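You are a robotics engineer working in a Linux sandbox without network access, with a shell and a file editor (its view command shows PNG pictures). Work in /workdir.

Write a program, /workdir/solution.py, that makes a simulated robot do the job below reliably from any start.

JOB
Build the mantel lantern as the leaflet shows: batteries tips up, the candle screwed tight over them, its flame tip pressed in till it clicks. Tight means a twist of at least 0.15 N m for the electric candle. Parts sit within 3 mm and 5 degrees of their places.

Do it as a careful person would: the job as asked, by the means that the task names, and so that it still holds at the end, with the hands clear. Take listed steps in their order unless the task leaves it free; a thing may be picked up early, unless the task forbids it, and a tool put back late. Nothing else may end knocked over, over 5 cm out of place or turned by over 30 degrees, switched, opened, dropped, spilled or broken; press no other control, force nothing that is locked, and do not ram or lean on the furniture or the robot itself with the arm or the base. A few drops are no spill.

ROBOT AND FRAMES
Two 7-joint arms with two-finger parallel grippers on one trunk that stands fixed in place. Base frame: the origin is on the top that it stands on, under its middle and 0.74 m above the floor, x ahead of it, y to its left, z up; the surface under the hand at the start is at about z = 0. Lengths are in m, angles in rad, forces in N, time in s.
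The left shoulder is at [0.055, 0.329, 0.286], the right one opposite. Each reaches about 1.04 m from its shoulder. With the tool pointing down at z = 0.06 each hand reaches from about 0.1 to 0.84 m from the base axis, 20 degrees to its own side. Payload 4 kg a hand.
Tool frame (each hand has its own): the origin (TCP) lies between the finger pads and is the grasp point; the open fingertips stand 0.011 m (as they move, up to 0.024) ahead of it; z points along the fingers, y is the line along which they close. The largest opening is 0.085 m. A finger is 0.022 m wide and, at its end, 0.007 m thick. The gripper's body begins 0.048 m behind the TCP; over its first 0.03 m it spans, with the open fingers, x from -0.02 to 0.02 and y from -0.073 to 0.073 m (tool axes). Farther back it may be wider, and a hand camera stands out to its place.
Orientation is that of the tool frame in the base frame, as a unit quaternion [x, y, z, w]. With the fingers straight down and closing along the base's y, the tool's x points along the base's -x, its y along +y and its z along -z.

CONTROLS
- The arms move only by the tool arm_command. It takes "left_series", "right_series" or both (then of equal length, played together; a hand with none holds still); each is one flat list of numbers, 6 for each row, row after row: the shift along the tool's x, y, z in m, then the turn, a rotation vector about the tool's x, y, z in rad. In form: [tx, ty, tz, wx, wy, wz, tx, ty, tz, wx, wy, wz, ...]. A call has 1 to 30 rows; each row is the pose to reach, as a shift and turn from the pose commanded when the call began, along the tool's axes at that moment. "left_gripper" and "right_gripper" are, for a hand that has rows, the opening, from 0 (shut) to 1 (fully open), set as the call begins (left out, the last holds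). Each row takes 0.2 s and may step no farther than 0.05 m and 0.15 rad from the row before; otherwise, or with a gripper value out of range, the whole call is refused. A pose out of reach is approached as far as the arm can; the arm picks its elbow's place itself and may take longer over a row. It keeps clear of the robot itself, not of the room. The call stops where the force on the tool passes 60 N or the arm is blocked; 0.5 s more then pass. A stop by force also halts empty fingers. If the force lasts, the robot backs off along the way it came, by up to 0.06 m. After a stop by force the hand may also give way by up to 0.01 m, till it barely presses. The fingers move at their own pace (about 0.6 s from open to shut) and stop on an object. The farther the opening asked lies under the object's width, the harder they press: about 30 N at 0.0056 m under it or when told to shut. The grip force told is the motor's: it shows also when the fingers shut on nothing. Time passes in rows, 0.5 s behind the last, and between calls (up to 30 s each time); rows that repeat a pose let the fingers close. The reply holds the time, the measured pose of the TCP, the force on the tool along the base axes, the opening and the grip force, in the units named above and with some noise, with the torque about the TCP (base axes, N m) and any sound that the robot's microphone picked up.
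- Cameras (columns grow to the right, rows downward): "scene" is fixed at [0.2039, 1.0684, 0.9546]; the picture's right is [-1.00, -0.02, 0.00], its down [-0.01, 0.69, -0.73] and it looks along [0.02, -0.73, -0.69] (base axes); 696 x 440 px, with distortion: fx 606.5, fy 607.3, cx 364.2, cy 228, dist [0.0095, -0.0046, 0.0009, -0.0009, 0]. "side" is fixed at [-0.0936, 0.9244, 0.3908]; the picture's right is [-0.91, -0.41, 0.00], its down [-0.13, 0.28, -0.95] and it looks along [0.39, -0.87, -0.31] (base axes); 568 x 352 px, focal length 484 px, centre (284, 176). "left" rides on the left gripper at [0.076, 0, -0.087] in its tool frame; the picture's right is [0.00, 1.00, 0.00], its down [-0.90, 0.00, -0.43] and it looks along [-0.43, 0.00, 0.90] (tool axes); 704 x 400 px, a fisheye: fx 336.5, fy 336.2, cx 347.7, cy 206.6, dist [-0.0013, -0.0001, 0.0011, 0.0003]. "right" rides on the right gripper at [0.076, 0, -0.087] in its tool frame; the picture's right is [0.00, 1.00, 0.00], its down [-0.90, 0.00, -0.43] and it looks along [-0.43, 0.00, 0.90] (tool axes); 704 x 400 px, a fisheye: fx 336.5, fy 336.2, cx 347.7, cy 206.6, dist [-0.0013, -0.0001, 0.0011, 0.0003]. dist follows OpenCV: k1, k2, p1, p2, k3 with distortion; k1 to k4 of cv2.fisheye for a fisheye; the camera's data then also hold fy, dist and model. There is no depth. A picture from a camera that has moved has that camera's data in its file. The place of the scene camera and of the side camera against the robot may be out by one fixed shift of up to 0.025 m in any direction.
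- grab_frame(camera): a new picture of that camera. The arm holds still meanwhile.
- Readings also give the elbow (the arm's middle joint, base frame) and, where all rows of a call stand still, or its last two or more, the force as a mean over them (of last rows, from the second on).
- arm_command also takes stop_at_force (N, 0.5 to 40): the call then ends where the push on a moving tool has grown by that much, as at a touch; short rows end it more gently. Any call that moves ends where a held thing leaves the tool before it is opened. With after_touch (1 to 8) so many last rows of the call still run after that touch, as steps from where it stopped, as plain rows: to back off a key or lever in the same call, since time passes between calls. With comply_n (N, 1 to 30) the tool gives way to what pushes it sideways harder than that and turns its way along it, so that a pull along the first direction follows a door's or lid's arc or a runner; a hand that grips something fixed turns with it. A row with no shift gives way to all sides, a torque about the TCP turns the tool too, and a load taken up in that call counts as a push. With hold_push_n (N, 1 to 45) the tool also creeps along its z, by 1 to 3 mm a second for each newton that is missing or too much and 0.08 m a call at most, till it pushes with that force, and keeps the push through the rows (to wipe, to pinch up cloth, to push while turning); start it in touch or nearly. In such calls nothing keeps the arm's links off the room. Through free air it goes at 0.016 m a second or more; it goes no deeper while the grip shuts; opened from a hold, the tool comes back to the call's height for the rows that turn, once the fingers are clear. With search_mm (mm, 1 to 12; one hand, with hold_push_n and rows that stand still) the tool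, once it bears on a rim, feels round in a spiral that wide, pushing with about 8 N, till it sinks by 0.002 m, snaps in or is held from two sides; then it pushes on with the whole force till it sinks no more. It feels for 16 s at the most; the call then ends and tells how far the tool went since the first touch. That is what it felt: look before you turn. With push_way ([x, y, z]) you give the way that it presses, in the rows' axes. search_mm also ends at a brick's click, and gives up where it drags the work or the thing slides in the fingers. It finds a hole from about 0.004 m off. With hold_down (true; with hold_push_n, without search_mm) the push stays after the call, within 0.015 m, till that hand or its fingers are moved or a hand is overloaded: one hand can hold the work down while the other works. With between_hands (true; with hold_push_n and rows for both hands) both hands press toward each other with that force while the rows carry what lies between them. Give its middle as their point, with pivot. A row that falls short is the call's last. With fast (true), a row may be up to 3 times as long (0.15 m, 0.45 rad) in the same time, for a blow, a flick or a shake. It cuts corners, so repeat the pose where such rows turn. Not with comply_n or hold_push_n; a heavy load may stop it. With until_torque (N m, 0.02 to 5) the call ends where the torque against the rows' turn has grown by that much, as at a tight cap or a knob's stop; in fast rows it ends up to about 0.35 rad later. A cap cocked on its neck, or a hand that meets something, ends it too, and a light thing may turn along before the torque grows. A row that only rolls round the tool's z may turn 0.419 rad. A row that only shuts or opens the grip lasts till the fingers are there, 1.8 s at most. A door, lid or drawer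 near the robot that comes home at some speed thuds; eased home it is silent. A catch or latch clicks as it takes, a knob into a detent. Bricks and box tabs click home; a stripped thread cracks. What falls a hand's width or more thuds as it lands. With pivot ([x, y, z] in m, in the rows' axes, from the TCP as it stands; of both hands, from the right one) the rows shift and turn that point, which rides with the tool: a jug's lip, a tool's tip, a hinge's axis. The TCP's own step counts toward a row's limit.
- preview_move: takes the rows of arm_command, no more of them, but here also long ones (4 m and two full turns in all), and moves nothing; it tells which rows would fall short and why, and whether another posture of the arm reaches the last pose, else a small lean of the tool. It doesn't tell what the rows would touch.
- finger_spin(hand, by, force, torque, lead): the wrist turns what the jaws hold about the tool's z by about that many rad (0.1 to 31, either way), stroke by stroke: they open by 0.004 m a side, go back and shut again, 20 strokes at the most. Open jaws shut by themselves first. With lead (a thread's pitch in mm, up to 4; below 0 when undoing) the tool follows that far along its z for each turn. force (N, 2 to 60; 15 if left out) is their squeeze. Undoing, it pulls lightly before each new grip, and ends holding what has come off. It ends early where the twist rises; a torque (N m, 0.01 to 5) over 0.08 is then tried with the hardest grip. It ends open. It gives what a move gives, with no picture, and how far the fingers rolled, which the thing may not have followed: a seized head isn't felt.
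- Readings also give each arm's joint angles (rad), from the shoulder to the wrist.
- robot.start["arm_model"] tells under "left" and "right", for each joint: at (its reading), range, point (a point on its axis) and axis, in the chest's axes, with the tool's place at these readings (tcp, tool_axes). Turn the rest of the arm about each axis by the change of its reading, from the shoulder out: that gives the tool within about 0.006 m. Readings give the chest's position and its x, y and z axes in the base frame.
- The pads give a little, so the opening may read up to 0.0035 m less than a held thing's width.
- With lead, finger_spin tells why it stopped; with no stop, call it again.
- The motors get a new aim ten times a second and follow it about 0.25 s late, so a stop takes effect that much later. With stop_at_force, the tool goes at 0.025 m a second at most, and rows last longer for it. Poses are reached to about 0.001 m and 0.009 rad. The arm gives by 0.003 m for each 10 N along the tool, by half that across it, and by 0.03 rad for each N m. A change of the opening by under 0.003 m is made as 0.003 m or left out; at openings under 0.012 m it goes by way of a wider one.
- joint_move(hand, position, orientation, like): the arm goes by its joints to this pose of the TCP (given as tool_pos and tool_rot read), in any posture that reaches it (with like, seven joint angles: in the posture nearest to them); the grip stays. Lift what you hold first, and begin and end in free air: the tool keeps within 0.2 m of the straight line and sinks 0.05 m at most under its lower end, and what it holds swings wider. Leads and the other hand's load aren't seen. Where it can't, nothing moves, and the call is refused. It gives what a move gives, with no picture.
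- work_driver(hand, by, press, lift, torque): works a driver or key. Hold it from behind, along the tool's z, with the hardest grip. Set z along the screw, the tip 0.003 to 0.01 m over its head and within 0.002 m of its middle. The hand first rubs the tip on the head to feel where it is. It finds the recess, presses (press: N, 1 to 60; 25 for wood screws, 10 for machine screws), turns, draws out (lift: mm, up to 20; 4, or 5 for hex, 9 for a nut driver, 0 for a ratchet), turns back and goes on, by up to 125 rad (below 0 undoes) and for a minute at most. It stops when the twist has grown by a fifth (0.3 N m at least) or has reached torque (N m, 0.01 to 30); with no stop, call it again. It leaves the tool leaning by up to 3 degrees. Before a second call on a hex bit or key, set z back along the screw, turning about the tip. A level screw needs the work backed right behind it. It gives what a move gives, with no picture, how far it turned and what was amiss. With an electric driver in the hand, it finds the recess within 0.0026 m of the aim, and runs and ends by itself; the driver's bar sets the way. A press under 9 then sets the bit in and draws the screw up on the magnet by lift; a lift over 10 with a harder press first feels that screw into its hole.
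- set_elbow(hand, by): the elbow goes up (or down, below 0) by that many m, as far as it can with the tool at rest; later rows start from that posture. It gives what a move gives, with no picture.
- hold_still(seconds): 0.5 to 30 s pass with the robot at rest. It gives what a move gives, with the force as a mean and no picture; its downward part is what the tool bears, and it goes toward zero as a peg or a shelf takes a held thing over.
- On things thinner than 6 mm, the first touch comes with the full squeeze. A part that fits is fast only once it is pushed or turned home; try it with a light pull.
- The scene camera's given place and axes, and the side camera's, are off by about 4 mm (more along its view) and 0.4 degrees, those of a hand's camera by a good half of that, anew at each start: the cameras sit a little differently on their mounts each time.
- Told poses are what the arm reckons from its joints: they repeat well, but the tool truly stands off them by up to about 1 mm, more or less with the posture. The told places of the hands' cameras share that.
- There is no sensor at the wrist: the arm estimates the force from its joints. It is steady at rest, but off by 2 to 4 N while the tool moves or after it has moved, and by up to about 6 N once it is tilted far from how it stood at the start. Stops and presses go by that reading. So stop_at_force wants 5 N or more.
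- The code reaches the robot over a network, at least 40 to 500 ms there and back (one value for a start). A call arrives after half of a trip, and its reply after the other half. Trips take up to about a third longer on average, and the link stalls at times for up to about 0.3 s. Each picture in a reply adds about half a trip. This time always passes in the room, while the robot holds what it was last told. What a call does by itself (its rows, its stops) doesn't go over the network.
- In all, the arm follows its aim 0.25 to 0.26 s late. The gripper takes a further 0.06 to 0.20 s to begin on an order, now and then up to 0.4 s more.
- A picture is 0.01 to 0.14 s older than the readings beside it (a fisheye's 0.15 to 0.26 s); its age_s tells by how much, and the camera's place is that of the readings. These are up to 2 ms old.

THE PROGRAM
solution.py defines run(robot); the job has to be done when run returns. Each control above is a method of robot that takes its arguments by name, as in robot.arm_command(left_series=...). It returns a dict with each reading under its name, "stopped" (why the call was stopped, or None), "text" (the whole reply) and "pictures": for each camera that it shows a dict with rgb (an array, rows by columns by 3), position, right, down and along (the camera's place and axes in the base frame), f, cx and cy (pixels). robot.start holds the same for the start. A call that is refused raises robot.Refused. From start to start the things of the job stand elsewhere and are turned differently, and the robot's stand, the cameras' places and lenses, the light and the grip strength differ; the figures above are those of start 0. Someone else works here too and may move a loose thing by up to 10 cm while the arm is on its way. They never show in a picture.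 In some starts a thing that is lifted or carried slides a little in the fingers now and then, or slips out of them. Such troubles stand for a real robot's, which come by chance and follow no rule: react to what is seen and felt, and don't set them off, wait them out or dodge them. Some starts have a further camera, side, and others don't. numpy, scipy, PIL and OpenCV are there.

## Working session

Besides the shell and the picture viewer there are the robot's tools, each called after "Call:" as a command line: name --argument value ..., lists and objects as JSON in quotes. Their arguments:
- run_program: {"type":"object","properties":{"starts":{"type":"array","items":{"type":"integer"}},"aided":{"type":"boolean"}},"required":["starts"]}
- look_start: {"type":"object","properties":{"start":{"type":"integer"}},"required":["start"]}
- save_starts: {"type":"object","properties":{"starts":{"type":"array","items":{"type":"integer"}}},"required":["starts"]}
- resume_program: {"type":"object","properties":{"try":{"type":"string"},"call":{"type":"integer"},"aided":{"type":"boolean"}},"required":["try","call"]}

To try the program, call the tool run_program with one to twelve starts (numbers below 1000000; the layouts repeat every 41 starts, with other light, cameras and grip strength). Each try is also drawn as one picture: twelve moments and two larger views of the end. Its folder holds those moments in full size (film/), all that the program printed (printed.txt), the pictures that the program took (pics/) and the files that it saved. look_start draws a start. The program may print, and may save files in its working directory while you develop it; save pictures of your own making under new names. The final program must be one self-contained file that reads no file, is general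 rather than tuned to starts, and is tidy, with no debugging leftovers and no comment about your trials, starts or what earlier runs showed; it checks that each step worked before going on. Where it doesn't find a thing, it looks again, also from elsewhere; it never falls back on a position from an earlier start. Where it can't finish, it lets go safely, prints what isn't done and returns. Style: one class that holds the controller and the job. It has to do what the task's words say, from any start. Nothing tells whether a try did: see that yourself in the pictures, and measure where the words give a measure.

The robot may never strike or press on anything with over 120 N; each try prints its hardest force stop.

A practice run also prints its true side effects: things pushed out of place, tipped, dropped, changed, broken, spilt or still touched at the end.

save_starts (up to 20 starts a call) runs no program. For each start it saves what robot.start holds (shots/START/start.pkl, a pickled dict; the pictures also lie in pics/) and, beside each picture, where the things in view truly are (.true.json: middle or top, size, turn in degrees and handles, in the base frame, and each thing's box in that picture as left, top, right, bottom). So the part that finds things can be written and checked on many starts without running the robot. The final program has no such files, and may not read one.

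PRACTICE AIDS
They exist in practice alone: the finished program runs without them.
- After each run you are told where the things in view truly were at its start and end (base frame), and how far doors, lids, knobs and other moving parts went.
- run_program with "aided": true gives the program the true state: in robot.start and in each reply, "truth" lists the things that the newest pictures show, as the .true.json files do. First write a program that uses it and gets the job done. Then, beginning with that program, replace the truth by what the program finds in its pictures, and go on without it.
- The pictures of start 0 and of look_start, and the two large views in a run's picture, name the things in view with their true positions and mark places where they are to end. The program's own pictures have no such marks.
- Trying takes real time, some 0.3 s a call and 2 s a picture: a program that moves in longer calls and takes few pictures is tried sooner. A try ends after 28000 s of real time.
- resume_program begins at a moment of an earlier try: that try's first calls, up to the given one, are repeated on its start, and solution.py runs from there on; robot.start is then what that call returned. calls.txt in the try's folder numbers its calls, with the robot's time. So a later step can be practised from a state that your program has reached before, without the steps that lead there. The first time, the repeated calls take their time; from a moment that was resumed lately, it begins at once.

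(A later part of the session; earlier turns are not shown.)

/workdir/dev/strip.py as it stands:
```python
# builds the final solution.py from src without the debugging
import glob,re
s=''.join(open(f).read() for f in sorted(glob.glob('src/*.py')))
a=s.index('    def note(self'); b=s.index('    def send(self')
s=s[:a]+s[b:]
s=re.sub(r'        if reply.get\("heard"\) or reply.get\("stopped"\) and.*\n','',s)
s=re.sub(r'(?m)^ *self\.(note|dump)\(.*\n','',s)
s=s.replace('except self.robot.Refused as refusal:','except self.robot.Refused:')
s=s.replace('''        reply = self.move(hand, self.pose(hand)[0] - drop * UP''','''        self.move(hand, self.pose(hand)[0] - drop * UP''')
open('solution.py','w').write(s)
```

Call:
run_program --starts '[135,136,137,138,139,140,141,142,143,144,145,146]'

```text
start 135: the program ran to its end; ended at 698 s after 351 calls; force stops 0; side effects: none; picture: runs/039_start135/film.png
truly, at the start (base frame, m): lantern foot middle [0.291, -0.062, 0.025], turned 8.0 degrees; battery middle [0.155, -0.118, 0.025], turned 145.0 degrees; battery middle [0.163, 0.211, 0.025], turned -99.0 degrees; frosted glass chimney middle [0.284, -0.393, 0.068], turned 15.0 degrees; lantern roof middle [0.172, -0.22, 0.025], turned -126.0 degrees; electric candle middle [0.256, 0.346, 0.023], turned 89.0 degrees; flame tip middle [0.249, 0.051, 0.007], turned -162.0 degrees; leaflet middle [0.553, -0.119, 0.133], turned -106.0 degrees; parts block middle [0.279, 0.155, 0.009], turned -84.0 degrees
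truly, at the end (base frame, m): lantern foot middle [0.291, -0.062, 0.025], turned 5.0 degrees; battery middle [0.283, -0.063, 0.045], turned -92.0 degrees; battery middle [0.299, -0.061, 0.045], turned -134.0 degrees; frosted glass chimney middle [0.292, -0.062, 0.088], turned 84.0 degrees; lantern roof middle [0.292, -0.063, 0.171], turned -103.0 degrees; electric candle middle [0.291, -0.062, 0.058], turned 45.0 degrees; flame tip middle [0.291, -0.062, 0.107], turned 95.0 degrees; leaflet middle [0.553, -0.119, 0.133], turned -106.0 degrees; parts block middle [0.279, 0.155, 0.009], turned -84.0 degrees
The lantern is built.

start 136: the program ran to its end; ended at 747 s after 451 calls; force stops 0; side effects: none; picture: runs/039_start136/film.png
truly, at the start (base frame, m): lantern foot middle [0.219, -0.135, 0.025], turned 152.0 degrees; battery middle [0.405, 0.048, 0.025], turned 50.0 degrees; battery middle [0.288, -0.031, 0.025], turned 78.0 degrees; frosted glass chimney middle [0.146, -0.426, 0.068], turned -171.0 degrees; lantern roof middle [0.238, -0.282, 0.025], turned 26.0 degrees; electric candle middle [0.254, 0.195, 0.023], turned -158.0 degrees; flame tip middle [0.3, 0.159, 0.007], turned -134.0 degrees; leaflet middle [0.512, -0.282, 0.133], turned -106.0 degrees
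truly, at the end (base frame, m): lantern foot middle [0.219, -0.136, 0.025], turned 149.0 degrees; battery middle [0.212, -0.131, 0.045], turned 35.0 degrees; battery middle [0.226, -0.14, 0.045], turned 91.0 degrees; frosted glass chimney middle [0.219, -0.137, 0.088], turned -123.0 degrees; lantern roof middle [0.218, -0.137, 0.171], turned 14.0 degrees; electric candle middle [0.219, -0.136, 0.058], turned 10.0 degrees; flame tip middle [0.219, -0.136, 0.107], turned 61.0 degrees; parts block middle [0.24, 0.035, 0.009], turned -90.0 degrees; leaflet middle [0.512, -0.282, 0.133], turned -106.0 degrees
Setback: the battery 1 slipped out of the fingers
Setback: the battery 1 slipped out of the fingers
The lantern is built.

start 137: the program ran to its end; ended at 616 s after 366 calls; force stops 0; side effects: none; picture: runs/039_start137/film.png
truly, at the start (base frame, m): lantern foot middle [0.459, 0.038, 0.025], turned -77.0 degrees; battery middle [0.614, 0.153, 0.025], turned 65.0 degrees; battery middle [0.366, 0.024, 0.025], turned -65.0 degrees; frosted glass chimney middle [0.165, 0.123, 0.068], turned -93.0 degrees; lantern roof middle [0.587, -0.104, 0.025], turned 103.0 degrees; electric candle middle [0.811, 0.028, 0.023], turned -95.0 degrees; flame tip middle [0.707, 0.129, 0.007], turned 116.0 degrees; leaflet middle [0.417, -0.266, 0.133], turned 179.0 degrees; parts block middle [0.635, 0.06, 0.009], turned 180.0 degrees
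truly, at the end (base frame, m): lantern foot middle [0.459, 0.038, 0.025], turned -80.0 degrees; battery middle [0.46, 0.03, 0.045], turned 83.0 degrees; battery middle [0.457, 0.047, 0.045], turned -55.0 degrees; frosted glass chimney middle [0.458, 0.039, 0.088], turned -128.0 degrees; lantern roof middle [0.459, 0.039, 0.171], turned 127.0 degrees; electric candle middle [0.459, 0.038, 0.058], turned 93.0 degrees; flame tip middle [0.459, 0.038, 0.107], turned 58.0 degrees; leaflet middle [0.417, -0.266, 0.133], turned 179.0 degrees; parts block middle [0.635, 0.06, 0.009], turned 180.0 degrees
The lantern is built.

start 138: the program ran to its end; ended at 713 s after 365 calls; force stops 0; side effects: none; picture: runs/039_start138/film.png
truly, at the start (base frame, m): lantern foot middle [0.501, -0.148, 0.025], turned 94.0 degrees; battery middle [0.348, 0.025, 0.025], turned 139.0 degrees; battery middle [0.443, 0.014, 0.025], turned 114.0 degrees; frosted glass chimney middle [0.745, -0.142, 0.068], turned 139.0 degrees; lantern roof middle [0.691, -0.016, 0.025], turned 4.0 degrees; electric candle middle [0.298, -0.185, 0.023], turned 117.0 degrees; flame tip middle [0.313, 0.023, 0.007], turned -139.0 degrees; leaflet middle [0.375, 0.21, 0.133], turned 6.0 degrees; parts block middle [0.265, -0.06, 0.009], turned 0.0 degrees
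truly, at the end (base frame, m): lantern foot middle [0.502, -0.148, 0.025], turned 92.0 degrees; battery middle [0.502, -0.139, 0.045], turned 125.0 degrees; battery middle [0.502, -0.156, 0.045], turned 95.0 degrees; frosted glass chimney middle [0.502, -0.148, 0.088], turned 147.0 degrees; lantern roof middle [0.503, -0.148, 0.171], turned 0.0 degrees; electric candle middle [0.502, -0.148, 0.058], turned -74.0 degrees; flame tip middle [0.502, -0.148, 0.107], turned 158.0 degrees; leaflet middle [0.375, 0.21, 0.133], turned 6.0 degrees; parts block middle [0.265, -0.06, 0.009], turned 0.0 degrees
The lantern is built.

start 139: the program ran to its end; ended at 781 s after 406 calls; force stops 0; side effects: none; picture: runs/039_start139/film.png
truly, at the start (base frame, m): lantern foot middle [0.485, -0.032, 0.025], turned 3.0 degrees; battery middle [0.146, -0.091, 0.025], turned 171.0 degrees; battery middle [0.393, -0.119, 0.025], turned -138.0 degrees; frosted glass chimney middle [0.719, 0.08, 0.068], turned 117.0 degrees; lantern roof middle [0.627, -0.136, 0.025], turned -173.0 degrees; electric candle middle [0.287, 0.029, 0.023], turned -159.0 degrees; flame tip middle [0.156, -0.019, 0.007], turned -106.0 degrees; leaflet middle [0.521, 0.26, 0.133], turned -4.0 degrees; parts block middle [0.265, -0.06, 0.009], turned 0.0 degrees
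truly, at the end (base frame, m): lantern foot middle [0.485, -0.032, 0.025], turned -2.0 degrees; battery middle [0.476, -0.032, 0.045], turned 174.0 degrees; battery middle [0.493, -0.032, 0.045], turned -138.0 degrees; frosted glass chimney middle [0.485, -0.032, 0.088], turned 96.0 degrees; lantern roof middle [0.486, -0.032, 0.171], turned -157.0 degrees; electric candle middle [0.485, -0.032, 0.058], turned -158.0 degrees; flame tip middle [0.485, -0.032, 0.107], turned 131.0 degrees; leaflet middle [0.521, 0.26, 0.133], turned -4.0 degrees; parts block middle [0.265, -0.06, 0.009], turned 0.0 degrees
The lantern is built.

start 140: the program ran to its end; ended at 771 s after 360 calls; force stops 0; side effects: none; picture: runs/039_start140/film.png
truly, at the start (base frame, m): lantern foot middle [0.478, 0.019, 0.025], turned -105.0 degrees; battery middle [0.392, -0.21, 0.025], turned 107.0 degrees; battery middle [0.112, -0.043, 0.025], turned 21.0 degrees; frosted glass chimney middle [0.605, -0.02, 0.068], turned 28.0 degrees; lantern roof middle [0.68, -0.154, 0.025], turned -113.0 degrees; electric candle middle [0.29, 0.01, 0.023], turned 80.0 degrees; flame tip middle [0.324, -0.06, 0.007], turned -36.0 degrees; leaflet middle [0.524, 0.244, 0.133], turned 9.0 degrees; parts block middle [0.234, -0.054, 0.009], turned -5.0 degrees
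truly, at the end (base frame, m): lantern foot middle [0.478, 0.019, 0.025], turned -108.0 degrees; battery middle [0.48, 0.028, 0.045], turned 131.0 degrees; battery middle [0.476, 0.011, 0.045], turned -62.0 degrees; frosted glass chimney middle [0.478, 0.02, 0.088], turned 40.0 degrees; lantern roof middle [0.479, 0.02, 0.171], turned -85.0 degrees; electric candle middle [0.478, 0.019, 0.058], turned -118.0 degrees; flame tip middle [0.478, 0.019, 0.107], turned -152.0 degrees; parts block middle [0.204, -0.053, 0.009], turned -6.0 degrees; leaflet middle [0.524, 0.244, 0.133], turned 9.0 degrees
The lantern is built.

start 141: the program ran to its end; ended at 721 s after 379 calls; force stops 0; side effects: none; picture: runs/039_start141/film.png
truly, at the start (base frame, m): lantern foot middle [0.41, -0.031, 0.025], turned -91.0 degrees; battery middle [0.535, 0.075, 0.025], turned 81.0 degrees; battery middle [0.521, 0.038, 0.025], turned -32.0 degrees; frosted glass chimney middle [0.235, 0.2, 0.068], turned 27.0 degrees; lantern roof middle [0.378, 0.084, 0.025], turned 176.0 degrees; electric candle middle [0.809, -0.016, 0.023], turned -3.0 degrees; flame tip middle [0.554, -0.017, 0.007], turned 85.0 degrees; leaflet middle [0.411, -0.261, 0.133], turned -171.0 degrees; parts block middle [0.635, 0.06, 0.009], turned 180.0 degrees
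truly, at the end (base frame, m): lantern foot middle [0.41, -0.031, 0.025], turned -94.0 degrees; battery middle [0.41, -0.04, 0.045], turned 63.0 degrees; battery middle [0.411, -0.023, 0.045], turned -48.0 degrees; frosted glass chimney middle [0.411, -0.031, 0.088], turned -1.0 degrees; lantern roof middle [0.411, -0.03, 0.171], turned 160.0 degrees; electric candle middle [0.41, -0.031, 0.058], turned 67.0 degrees; flame tip middle [0.41, -0.031, 0.107], turned -154.0 degrees; leaflet middle [0.411, -0.261, 0.133], turned -171.0 degrees; parts block middle [0.635, 0.06, 0.009], turned 180.0 degrees
The lantern is built.

start 142: the program ran to its end; ended at 669 s after 339 calls; force stops 0; side effects: none; picture: runs/039_start142/film.png
truly, at the start (base frame, m): lantern foot middle [0.311, -0.135, 0.025], turned -127.0 degrees; battery middle [0.246, 0.022, 0.025], turned 85.0 degrees; battery middle [0.169, 0.163, 0.025], turned -143.0 degrees; frosted glass chimney middle [0.387, -0.31, 0.068], turned -171.0 degrees; lantern roof middle [0.358, 0.141, 0.025], turned -5.0 degrees; electric candle middle [0.211, 0.354, 0.023], turned 146.0 degrees; flame tip middle [0.143, -0.148, 0.007], turned 117.0 degrees; leaflet middle [0.571, -0.154, 0.133], turned -84.0 degrees; parts block middle [0.24, 0.135, 0.009], turned -90.0 degrees
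truly, at the end (base frame, m): lantern foot middle [0.311, -0.134, 0.025], turned -130.0 degrees; battery middle [0.306, -0.141, 0.045], turned 59.0 degrees; battery middle [0.317, -0.127, 0.045], turned 174.0 degrees; frosted glass chimney middle [0.311, -0.135, 0.088], turned -140.0 degrees; lantern roof middle [0.311, -0.134, 0.171], turned -24.0 degrees; electric candle middle [0.311, -0.134, 0.058], turned 50.0 degrees; flame tip middle [0.311, -0.134, 0.107], turned 61.0 degrees; leaflet middle [0.571, -0.154, 0.133], turned -84.0 degrees; parts block middle [0.24, 0.135, 0.009], turned -90.0 degrees
The lantern is built.

start 143: the program ran to its end; ended at 556 s after 344 calls; force stops 0; side effects: none; picture: runs/039_start143/film.png
truly, at the start (base frame, m): lantern foot middle [0.308, -0.161, 0.025], turned -109.0 degrees; battery middle [0.344, -0.065, 0.025], turned 94.0 degrees; battery middle [0.143, -0.149, 0.025], turned -129.0 degrees; frosted glass chimney middle [0.294, -0.41, 0.068], turned 64.0 degrees; lantern roof middle [0.216, -0.3, 0.025], turned -25.0 degrees; electric candle middle [0.146, -0.042, 0.023], turned -2.0 degrees; flame tip middle [0.211, 0.24, 0.007], turned 156.0 degrees; leaflet middle [0.549, -0.195, 0.133], turned -85.0 degrees; parts block middle [0.24, 0.035, 0.009], turned -90.0 degrees
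truly, at the end (base frame, m): lantern foot middle [0.308, -0.162, 0.025], turned -110.0 degrees; battery middle [0.312, -0.154, 0.045], turned 89.0 degrees; battery middle [0.305, -0.169, 0.045], turned -98.0 degrees; frosted glass chimney middle [0.308, -0.163, 0.088], turned 120.0 degrees; lantern roof middle [0.308, -0.163, 0.171], turned -46.0 degrees; electric candle middle [0.308, -0.162, 0.058], turned 93.0 degrees; flame tip middle [0.308, -0.162, 0.107], turned 81.0 degrees; parts block middle [0.24, 0.035, 0.009], turned -90.0 degrees; leaflet middle [0.549, -0.195, 0.133], turned -85.0 degrees
The lantern is built.

start 144: the program ran to its end; ended at 761 s after 431 calls; force stops 0; side effects: none; picture: runs/039_start144/film.png
truly, at the start (base frame, m): lantern foot middle [0.565, -0.038, 0.025], turned 89.0 degrees; battery middle [0.656, 0.002, 0.025], turned 73.0 degrees; battery middle [0.578, 0.204, 0.025], turned -80.0 degrees; frosted glass chimney middle [0.454, 0.173, 0.068], turned 148.0 degrees; lantern roof middle [0.385, 0.033, 0.025], turned -144.0 degrees; electric candle middle [0.76, 0.067, 0.023], turned 112.0 degrees; flame tip middle [0.66, -0.042, 0.007], turned 31.0 degrees; leaflet middle [0.511, -0.252, 0.133], turned 170.0 degrees; parts block middle [0.635, 0.06, 0.009], turned 180.0 degrees
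truly, at the end (base frame, m): lantern foot middle [0.565, -0.038, 0.025], turned 88.0 degrees; battery middle [0.565, -0.029, 0.045], turned 73.0 degrees; battery middle [0.565, -0.046, 0.045], turned -61.0 degrees; frosted glass chimney middle [0.566, -0.038, 0.088], turned 132.0 degrees; lantern roof middle [0.566, -0.039, 0.171], turned -150.0 degrees; electric candle middle [0.565, -0.038, 0.058], turned 60.0 degrees; flame tip middle [0.565, -0.038, 0.107], turned -172.0 degrees; parts block middle [0.635, 0.06, 0.009], turned 180.0 degrees; leaflet middle [0.511, -0.252, 0.133], turned 170.0 degrees
Setback: the candle is not where it was
Setback: the roof slipped out of the fingers
Setback: the roof is not where it was
Setback: the roof slipped out of the fingers
The lantern is built.

start 145: the program ran to its end; ended at 682 s after 364 calls; force stops 0; side effects: none; picture: runs/039_start145/film.png
truly, at the start (base frame, m): lantern foot middle [0.24, -0.094, 0.025], turned 32.0 degrees; battery middle [0.06, 0.145, 0.025], turned -140.0 degrees; battery middle [0.125, -0.054, 0.025], turned -104.0 degrees; frosted glass chimney middle [0.221, -0.365, 0.068], turned 61.0 degrees; lantern roof middle [0.051, -0.169, 0.025], turned -90.0 degrees; electric candle middle [0.323, 0.267, 0.023], turned -107.0 degrees; flame tip middle [0.27, 0.052, 0.007], turned 166.0 degrees; leaflet middle [0.472, -0.199, 0.133], turned -82.0 degrees
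truly, at the end (base frame, m): lantern foot middle [0.24, -0.094, 0.025], turned 30.0 degrees; battery middle [0.232, -0.098, 0.045], turned -71.0 degrees; battery middle [0.248, -0.09, 0.045], turned -87.0 degrees; frosted glass chimney middle [0.24, -0.095, 0.088], turned 101.0 degrees; lantern roof middle [0.241, -0.095, 0.171], turned -70.0 degrees; electric candle middle [0.24, -0.094, 0.058], turned 50.0 degrees; flame tip middle [0.24, -0.094, 0.107], turned -69.0 degrees; leaflet middle [0.472, -0.199, 0.133], turned -82.0 degrees; parts block middle [0.19, 0.085, 0.009], turned -90.0 degrees
Setback: the candle does not sit in the fingers as it did
The lantern is built.

start 146: the program ran to its end; ended at 761 s after 397 calls; force stops 0; side effects: none; picture: runs/039_start146/film.png
truly, at the start (base frame, m): lantern foot middle [0.425, -0.066, 0.025], turned 68.0 degrees; battery middle [0.142, -0.023, 0.025], turned -109.0 degrees; battery middle [0.357, -0.267, 0.025], turned 23.0 degrees; frosted glass chimney middle [0.551, 0.039, 0.068], turned -161.0 degrees; lantern roof middle [0.608, -0.07, 0.025], turned -147.0 degrees; electric candle middle [0.24, 0.052, 0.023], turned 48.0 degrees; flame tip middle [0.122, -0.118, 0.007], turned -55.0 degrees; leaflet middle [0.539, 0.238, 0.133], turned 13.0 degrees; parts block middle [0.265, -0.06, 0.009], turned 0.0 degrees
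truly, at the end (base frame, m): lantern foot middle [0.424, -0.066, 0.025], turned 64.0 degrees; battery middle [0.421, -0.074, 0.045], turned -25.0 degrees; battery middle [0.428, -0.058, 0.045], turned 51.0 degrees; frosted glass chimney middle [0.424, -0.066, 0.088], turned -165.0 degrees; lantern roof middle [0.425, -0.067, 0.171], turned -139.0 degrees; electric candle middle [0.424, -0.066, 0.058], turned -69.0 degrees; flame tip middle [0.424, -0.066, 0.107], turned 171.0 degrees; parts block middle [0.265, -0.06, 0.009], turned 0.0 degrees; leaflet middle [0.539, 0.238, 0.133], turned 13.0 degrees
Setback: the fingers did not close on the candle
Setback: the candle is not where it was
Setback: the candle is not where it was
The lantern is built.
```

```bash
cd /workdir && for r in 038_start129 039_start146; do echo == $r; grep -v -e register -e 'block 0' runs/$r/log.txt | grep -B7 -A16 "did not close" | cut -c1-130; done; grep -l "did not close" runs/*/log.txt
```

```text
== 038_start129
[244] inspect battery 2 [-0.0002 -0.0003 -0.0004] [-0.0029 -0.0001  1.    ] 0.7884 0.7886
[244] plan candle 0.9886 left [ 0.8192  0.     -0.5736] [ 0. -0. -1.]
[257] view 33 left
[257] refit candle [0.282  0.3764 0.0228 0.8913 0.4535 0.    ] 0.7277 0.9224
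[260] view 34 left
[260] refit candle [0.2825 0.3759 0.0228 0.8905 0.455  0.    ] 0.7072 0.8504
[264] grasp [ 0.0009 -0.0003 -0.0006]
[267] Setback: the fingers did not close on the candle
[268] plan candle 0.9302 left [ 0.7071  0.     -0.7071] [ 0. -0. -1.]
[273] view 35 left
[273] refit candle [0.2805 0.3747 0.0229 0.8915 0.4531 0.    ] 0.2523 0.5196
[273] refit candle [0.2444 0.3311 0.0229 0.7201 0.6938 0.    ] 0.3856 0.7
[273] refit candle [0.2222 0.3322 0.0229 0.5828 0.8126 0.    ] 0.3017 0.5855
[273] refit candle [ 0.3158  0.3873  0.0229 -0.9976 -0.0688  0.    ] 0.2459 0.5167
[273] refit candle [0.329 0.393 0.    0.    0.    1.   ] 0.1854 0.7411
[273] refit candle [ 0.3304  0.3924  0.076   0.      0.     -1.    ] 0.1872 0.2578
[273] refit candle [ 0.2958  0.4011 -0.      0.      0.      1.    ] 0.1402 0.69
[273] Setback: the candle is not where it was
[285] view 36 left
[290] gone candle
[290] view 37 left
[296] view 38 left
[296] refit candle [0.2305 0.3484 0.0229 0.8907 0.4546 0.    ] 0.7661 0.9978
[296] plan candle 1.0741 left [ 0.8192  0.     -0.5736] [ 0. -0. -1.]
== 039_start146
[250] inspect battery 2 [ 0.0002 -0.0001 -0.0003] [-0.0023 -0.0068  1.    ] 0.7075 0.7071
[250] plan candle 0.7898 left [ 0.8192  0.     -0.5736] [-0.  0. -1.]
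[267] view 33 left
[267] refit candle [ 0.2648  0.0803  0.0228 -0.6724 -0.7402  0.    ] 0.7831 0.7862
[270] view 34 left
[270] refit candle [ 0.2644  0.0802  0.0228 -0.6717 -0.7408  0.    ] 0.7744 0.7559
[275] grasp [ 0.0008  0.0009 -0.0002]
[278] Setback: the fingers did not close on the candle
[279] plan candle 0.8546 left [ 0.8192  0.     -0.5736] [-0.  0. -1.]
[284] gone candle
[284] view 35 left
[284] refit candle [ 0.2683  0.0714  0.0229 -0.8157 -0.5785  0.    ] 0.2007 0.1973
[284] refit candle [ 0.2616  0.1496  0.0229 -0.9004 -0.435   0.    ] 0.247 0.6757
[284] refit candle [0.2041 0.108  0.0229 0.6491 0.7607 0.    ] 0.3386 0.5695
[284] refit candle [0.2189 0.0718 0.0229 0.3277 0.9448 0.    ] 0.412 0.5642
[284] refit candle [ 0.2453  0.148   0.0229 -0.3252 -0.9456  0.    ] 0.4607 0.5649
[284] refit candle [ 0.2729  0.1634  0.0229 -0.997  -0.0775  0.    ] 0.2746 0.621
[284] refit candle [ 0.2058  0.0527 -0.      0.      0.      1.    ] 0.2492 0.6443
[284] refit candle [0.2066 0.0944 0.     0.     0.     1.    ] 0.2383 0.6846
[284] refit candle [ 0.2082  0.0914  0.076   0.      0.     -1.    ] 0.248 0.2243
[284] refit candle [0.1832 0.0441 0.     0.     0.     1.    ] 0.2212 0.5854
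[284] refit candle [ 0.1868  0.0454  0.076   0.      0.     -1.    ] 0.2269 0.4495
[284] Setback: the candle is not where it was
[294] view 36 left
runs/031_start97/log.txt
runs/038_start129/log.txt
runs/039_start146/log.txt
```

```bash
cd /workdir && cp -r src dev/src_039 && python3 dev/strip.py && python3 -m py_compile solution.py && cat > dev/lint.py <<'E'
import ast,re
src=open('solution.py').read(); t=ast.parse(src)
for f in ast.walk(t):
    if isinstance(f,ast.FunctionDef):
        st={n.id for n in ast.walk(f) if isinstance(n,ast.Name) and isinstance(n.ctx,ast.Store)}|{a.arg for a in f.args.args}
        ld={n.id for n in ast.walk(f) if isinstance(n,ast.Name) and isinstance(n.ctx,ast.Load)}
        u=st-ld-{'_'}
        if u: print('unused in',f.name,u)
        if len(re.findall(r'\b'+f.name+r'\b',src))<2 and f.name not in('run','__init__'): print('never called',f.name)
        if not ast.get_docstring(f) and f.end_lineno-f.lineno>7: print('no doc',f.name,f.end_lineno-f.lineno)
for n in t.body:
    if isinstance(n,ast.Assign):
        for x in ast.walk(n.targets[0]):
            if isinstance(x,ast.Name) and len(re.findall(r'\b'+x.id+r'\b',src))<2: print('unused const',x.id)
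for a in set(re.findall(r'self\.(\w+)',src)):
    if len(re.findall(r'\b'+a+r'\b',src))<2: print('attr once',a)
L=src.split('\n'); print(len(L),'lines; >120:',sum(len(l)>120 for l in L),'>130:',sum(len(l)>130 for l in L),max(map(len,L)))
print(re.findall(r'.*(?:note|dump|open\(|pickle|print\().*',src))
E
python3 dev/lint.py; awk 'length>120 {print FILENAME": "FNR": "$0}' solution.py | cut -c14-
```

```text
no doc __init__ 18
no doc read_picture 21
unused in box {'self'}
unused in resting {'self'}
unused in watch_poses {'self'}
unused in look_round {'places'}
unused in shift_block {'above'}
no doc build 16
1722 lines; >120: 46 >130: 7 134
['                print("Setback:", setback)', '            print("The lantern is built.")', '            print(f"Not done: {\', \'.join(left)} ({setback}).")', '            print(f"The hands are not clear ({setback}).")']
46: GRIP = {"battery": (0.014, 0.041, 0.006, 0.0), "candle": (0.046, 0.052, 0.012, 0.9), "flame": (0.0143, 0.023, 0.006, 1.45),
63:     "candle upright": [(CREAM, [(0.02, 0.076)]), (CREAM, [(0.011, 0.076)]), (FREE, [(0.033, 0.076)]), (FREE, [(0.04, 0.01)])],
295:                    for a, b, shares in ((1, 3, (0.5, 0.62, 0.74, 0.86, 1)), (3, 5, (0.2, 0.4, 0.6, 0.8))) for share in shares]
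376:         aims = place[0] + shares * (place[1] - place[0]) + self.random.uniform((-0.05, -0.15, 0), (0.3, 0.15, 0.25), (50, 3))
396:                 length = np.linalg.norm(np.diff(tcp, axis=0), axis=1).sum() + 0.05 * np.abs(np.diff(postures, axis=0)).sum()
521:         pad = 0.012, [(half - 0.001, tip + 0.001), (half + 0.009, tip + 0.001), (half + 0.016, tip - 0.04), (half, tip - 0.04)]
522:         links = 0.014, [(half - 0.001, tip - 0.039), (half + 0.028, tip - 0.042), (0.068, -0.066), (0, -0.066), (0, -0.048)]
639:         pattern = [(PALE, face(width, heights[:1], 0)), (PALE, face(width, heights[1:], 0)), (FREE, face(width, [0], 0.012)),
676:         rough = [(HOLE, hole) for hole in holes[:2]] + [(DARK, holes[2])] + [(WOOD, hole + 0.016 * ring) for hole in holes]
677:         fine = [(colour, hole + radius * ring) for hole, radii in zip(holes, ((0.004, 0.012), (0.004, 0.012), (0.0015, 0.008)))
681:         score, place, angle = max((self.peak([view], fine, angles, centre, 0.056, 0.002) for view in views), key=lambda item: item[0])
682:         if score > (0.78 if self.block else 0.5) and not ("foot" in self.parts and self.on_lantern(np.r_[place, 0], 0.06)):
754:         ahead, behind = (np.sqrt(255 * np.abs(self.sample(view["image"], spots + k * normals))) for k in (width, -width))
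762:         colours = sum(self.sample(view["image"], line + k * (normals[:, ::-1] * [1, -1])[:, None]) for k in (-1, 0, 1)) / 3
768:         return steps[top + 1] + 0.25 * (before - after) / np.minimum(before - 2 * peak + after, -1e-6) * (weight > 0), weight
779:         aside, height = (a.reshape(-1, 1) for a in np.meshgrid(np.linspace(-0.92, 0.92, 9), np.linspace(0.0007, 0.0325, 22)))
802:             amounts = best + spread * self.random.normal(size=(tries, len(modes))) * self.random.random((tries, 1)) ** 0.3 * 1.4
805:             turns = (Rotation.from_rotvec(twists[:, 3:]) * Rotation.from_rotvec(-now[3:])).as_matrix().transpose(0, 2, 1)
842:                 row[:, of_parts[i]] = np.hstack([gain, np.cross(points - middle_of(name, (base, axis)), gain)]) @ modes.T
859:         """What to fit for a part that stands or lies: it keeps about the height that the table or the lantern gives it."""
872:         return [view for k, view in enumerate(ranked) if sum(nearer["hand"] == view["hand"] for nearer in ranked[:k]) < 2]
895:         if turnable and (self.candle_reversed(views, *pose) if name == "candle" else likeness < 0.5 and pose[1][2] < 0.7):
940:             least = np.minimum(least, self.clearance(hand, chain[-1], opening, load if k < loaded else None, ignore, True))
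1066:         """Poses on the bare table for a part, rated by how well it can be seated from there: costs, bases, axes, sides."""
1074:             bases, axes, sides = places + SECTION[kind][0][:, 0].max() * UP - LENGTH[kind] / 2 * ways, ways, 0 * ways - UP
1102:                                   for turn in np.arange(-1.5, 1.6, 0.25) for lift in (-0.4, -0.1, 0.2) for bend in (1.3, 1.6, 1.9)])
1112:         """Tool places and axes from which a hand's camera has a point in the upper middle or at a side of its picture."""
1113:         angle, rise, far = (a.ravel() for a in np.meshgrid(np.radians(np.arange(0, 360, 15)), (0.4, 0.62, 0.85), (0.23, 0.3, 0.4)))
1130:         before, behind = (eyes[:, None, None] + rays[:, :, None] * np.linspace(*span, 12)[:, None] for span in ((0, 0.85), (1, 2.5)))
1132:         free = np.minimum(self.gaps(before, 0, ["foot", *self.seated]), self.ball_gaps(before, 0, centres[0], radii)).min(2)
1151:         costs += (8 * hindrance + (6 if anew else 2.5) * (1 - (unit(way * [1, 1, 0]) @ wished) ** 2) + 4 * np.linalg.norm(way, axis=1)
1197:         views = [self.read_picture(hand, self.state["pictures"][hand]) for hand in HANDS if hand in self.state["pictures"]]
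1226:                 around = [self.pixels(view, points + 0.006 * way)[0] for way in (*view["axes"].T[:2], *-view["axes"].T[:2])]
1246:         stations = [(0.4, 0.2), (0.4, -0.2), (0.6, 0.1), (0.6, -0.15), (0.28, 0.05), (0.3, -0.05), (0.42, 0.4), (0.42, -0.4)]
1309:         """Fits the camera's mount, the foot and its bores; how the foot seems to shift as the hand rolls gives a start."""
1311:         rows = [strength * np.c_[np.eye(2), -view["tool"][1][:2, :2], pose[0][:2]] for view, (pose, strength) in zip(views, seeming)]
1316:         strengths = [self.strength(view, *(a[None] for a in self.contour(view, "foot", *pose))).mean() for view in views]
1325:         """What to fit for a held part: it may have slid along the pads and turned between them, but hardly across them."""
1330:                                      turn * np.r_[np.cross(axes[:, 1], lever), axes[:, 1]], np.r_[aside * axes[:, 1], 0, 0, 0],
1371:             amounts = self.scan_blue(name, pose, watched, modes[:2]) if blue else self.scan(name, pose, views, modes[:2], 2000)
1372:             fits.append(self.fit([target, self.in_fingers(hand, 0.0025, 0.09, amounts @ modes[:2, :3], aside)], views, [name]))
1400:         credible = stands(far[1][0]) or near[1][1] < 0.56 and kind_of(name) != "battery"       # not the battery beside it
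1476:         outline = np.array([(x, y, 0.01) for x in np.linspace(-0.075, 0.075, 7) for y in (-0.025, 0.025)]) @ turned(angle * UP).T
1485:         hand, (above, grip, moved, clear), axes = self.go_with_either(places, axes, 0.075, 10 * np.abs(along), ["block"])
1505:             self.reach(hand, *self.tool_poses(self.held[hand], np.r_[seat[:2], max(base[2], entry + 0.002)], UP, side), within=0.0003)
1597:             if reply.get("heard") or reply["stopped"] or self.state[hand + "_force"][2] > 45 or name != "flame" and left < 0:
```

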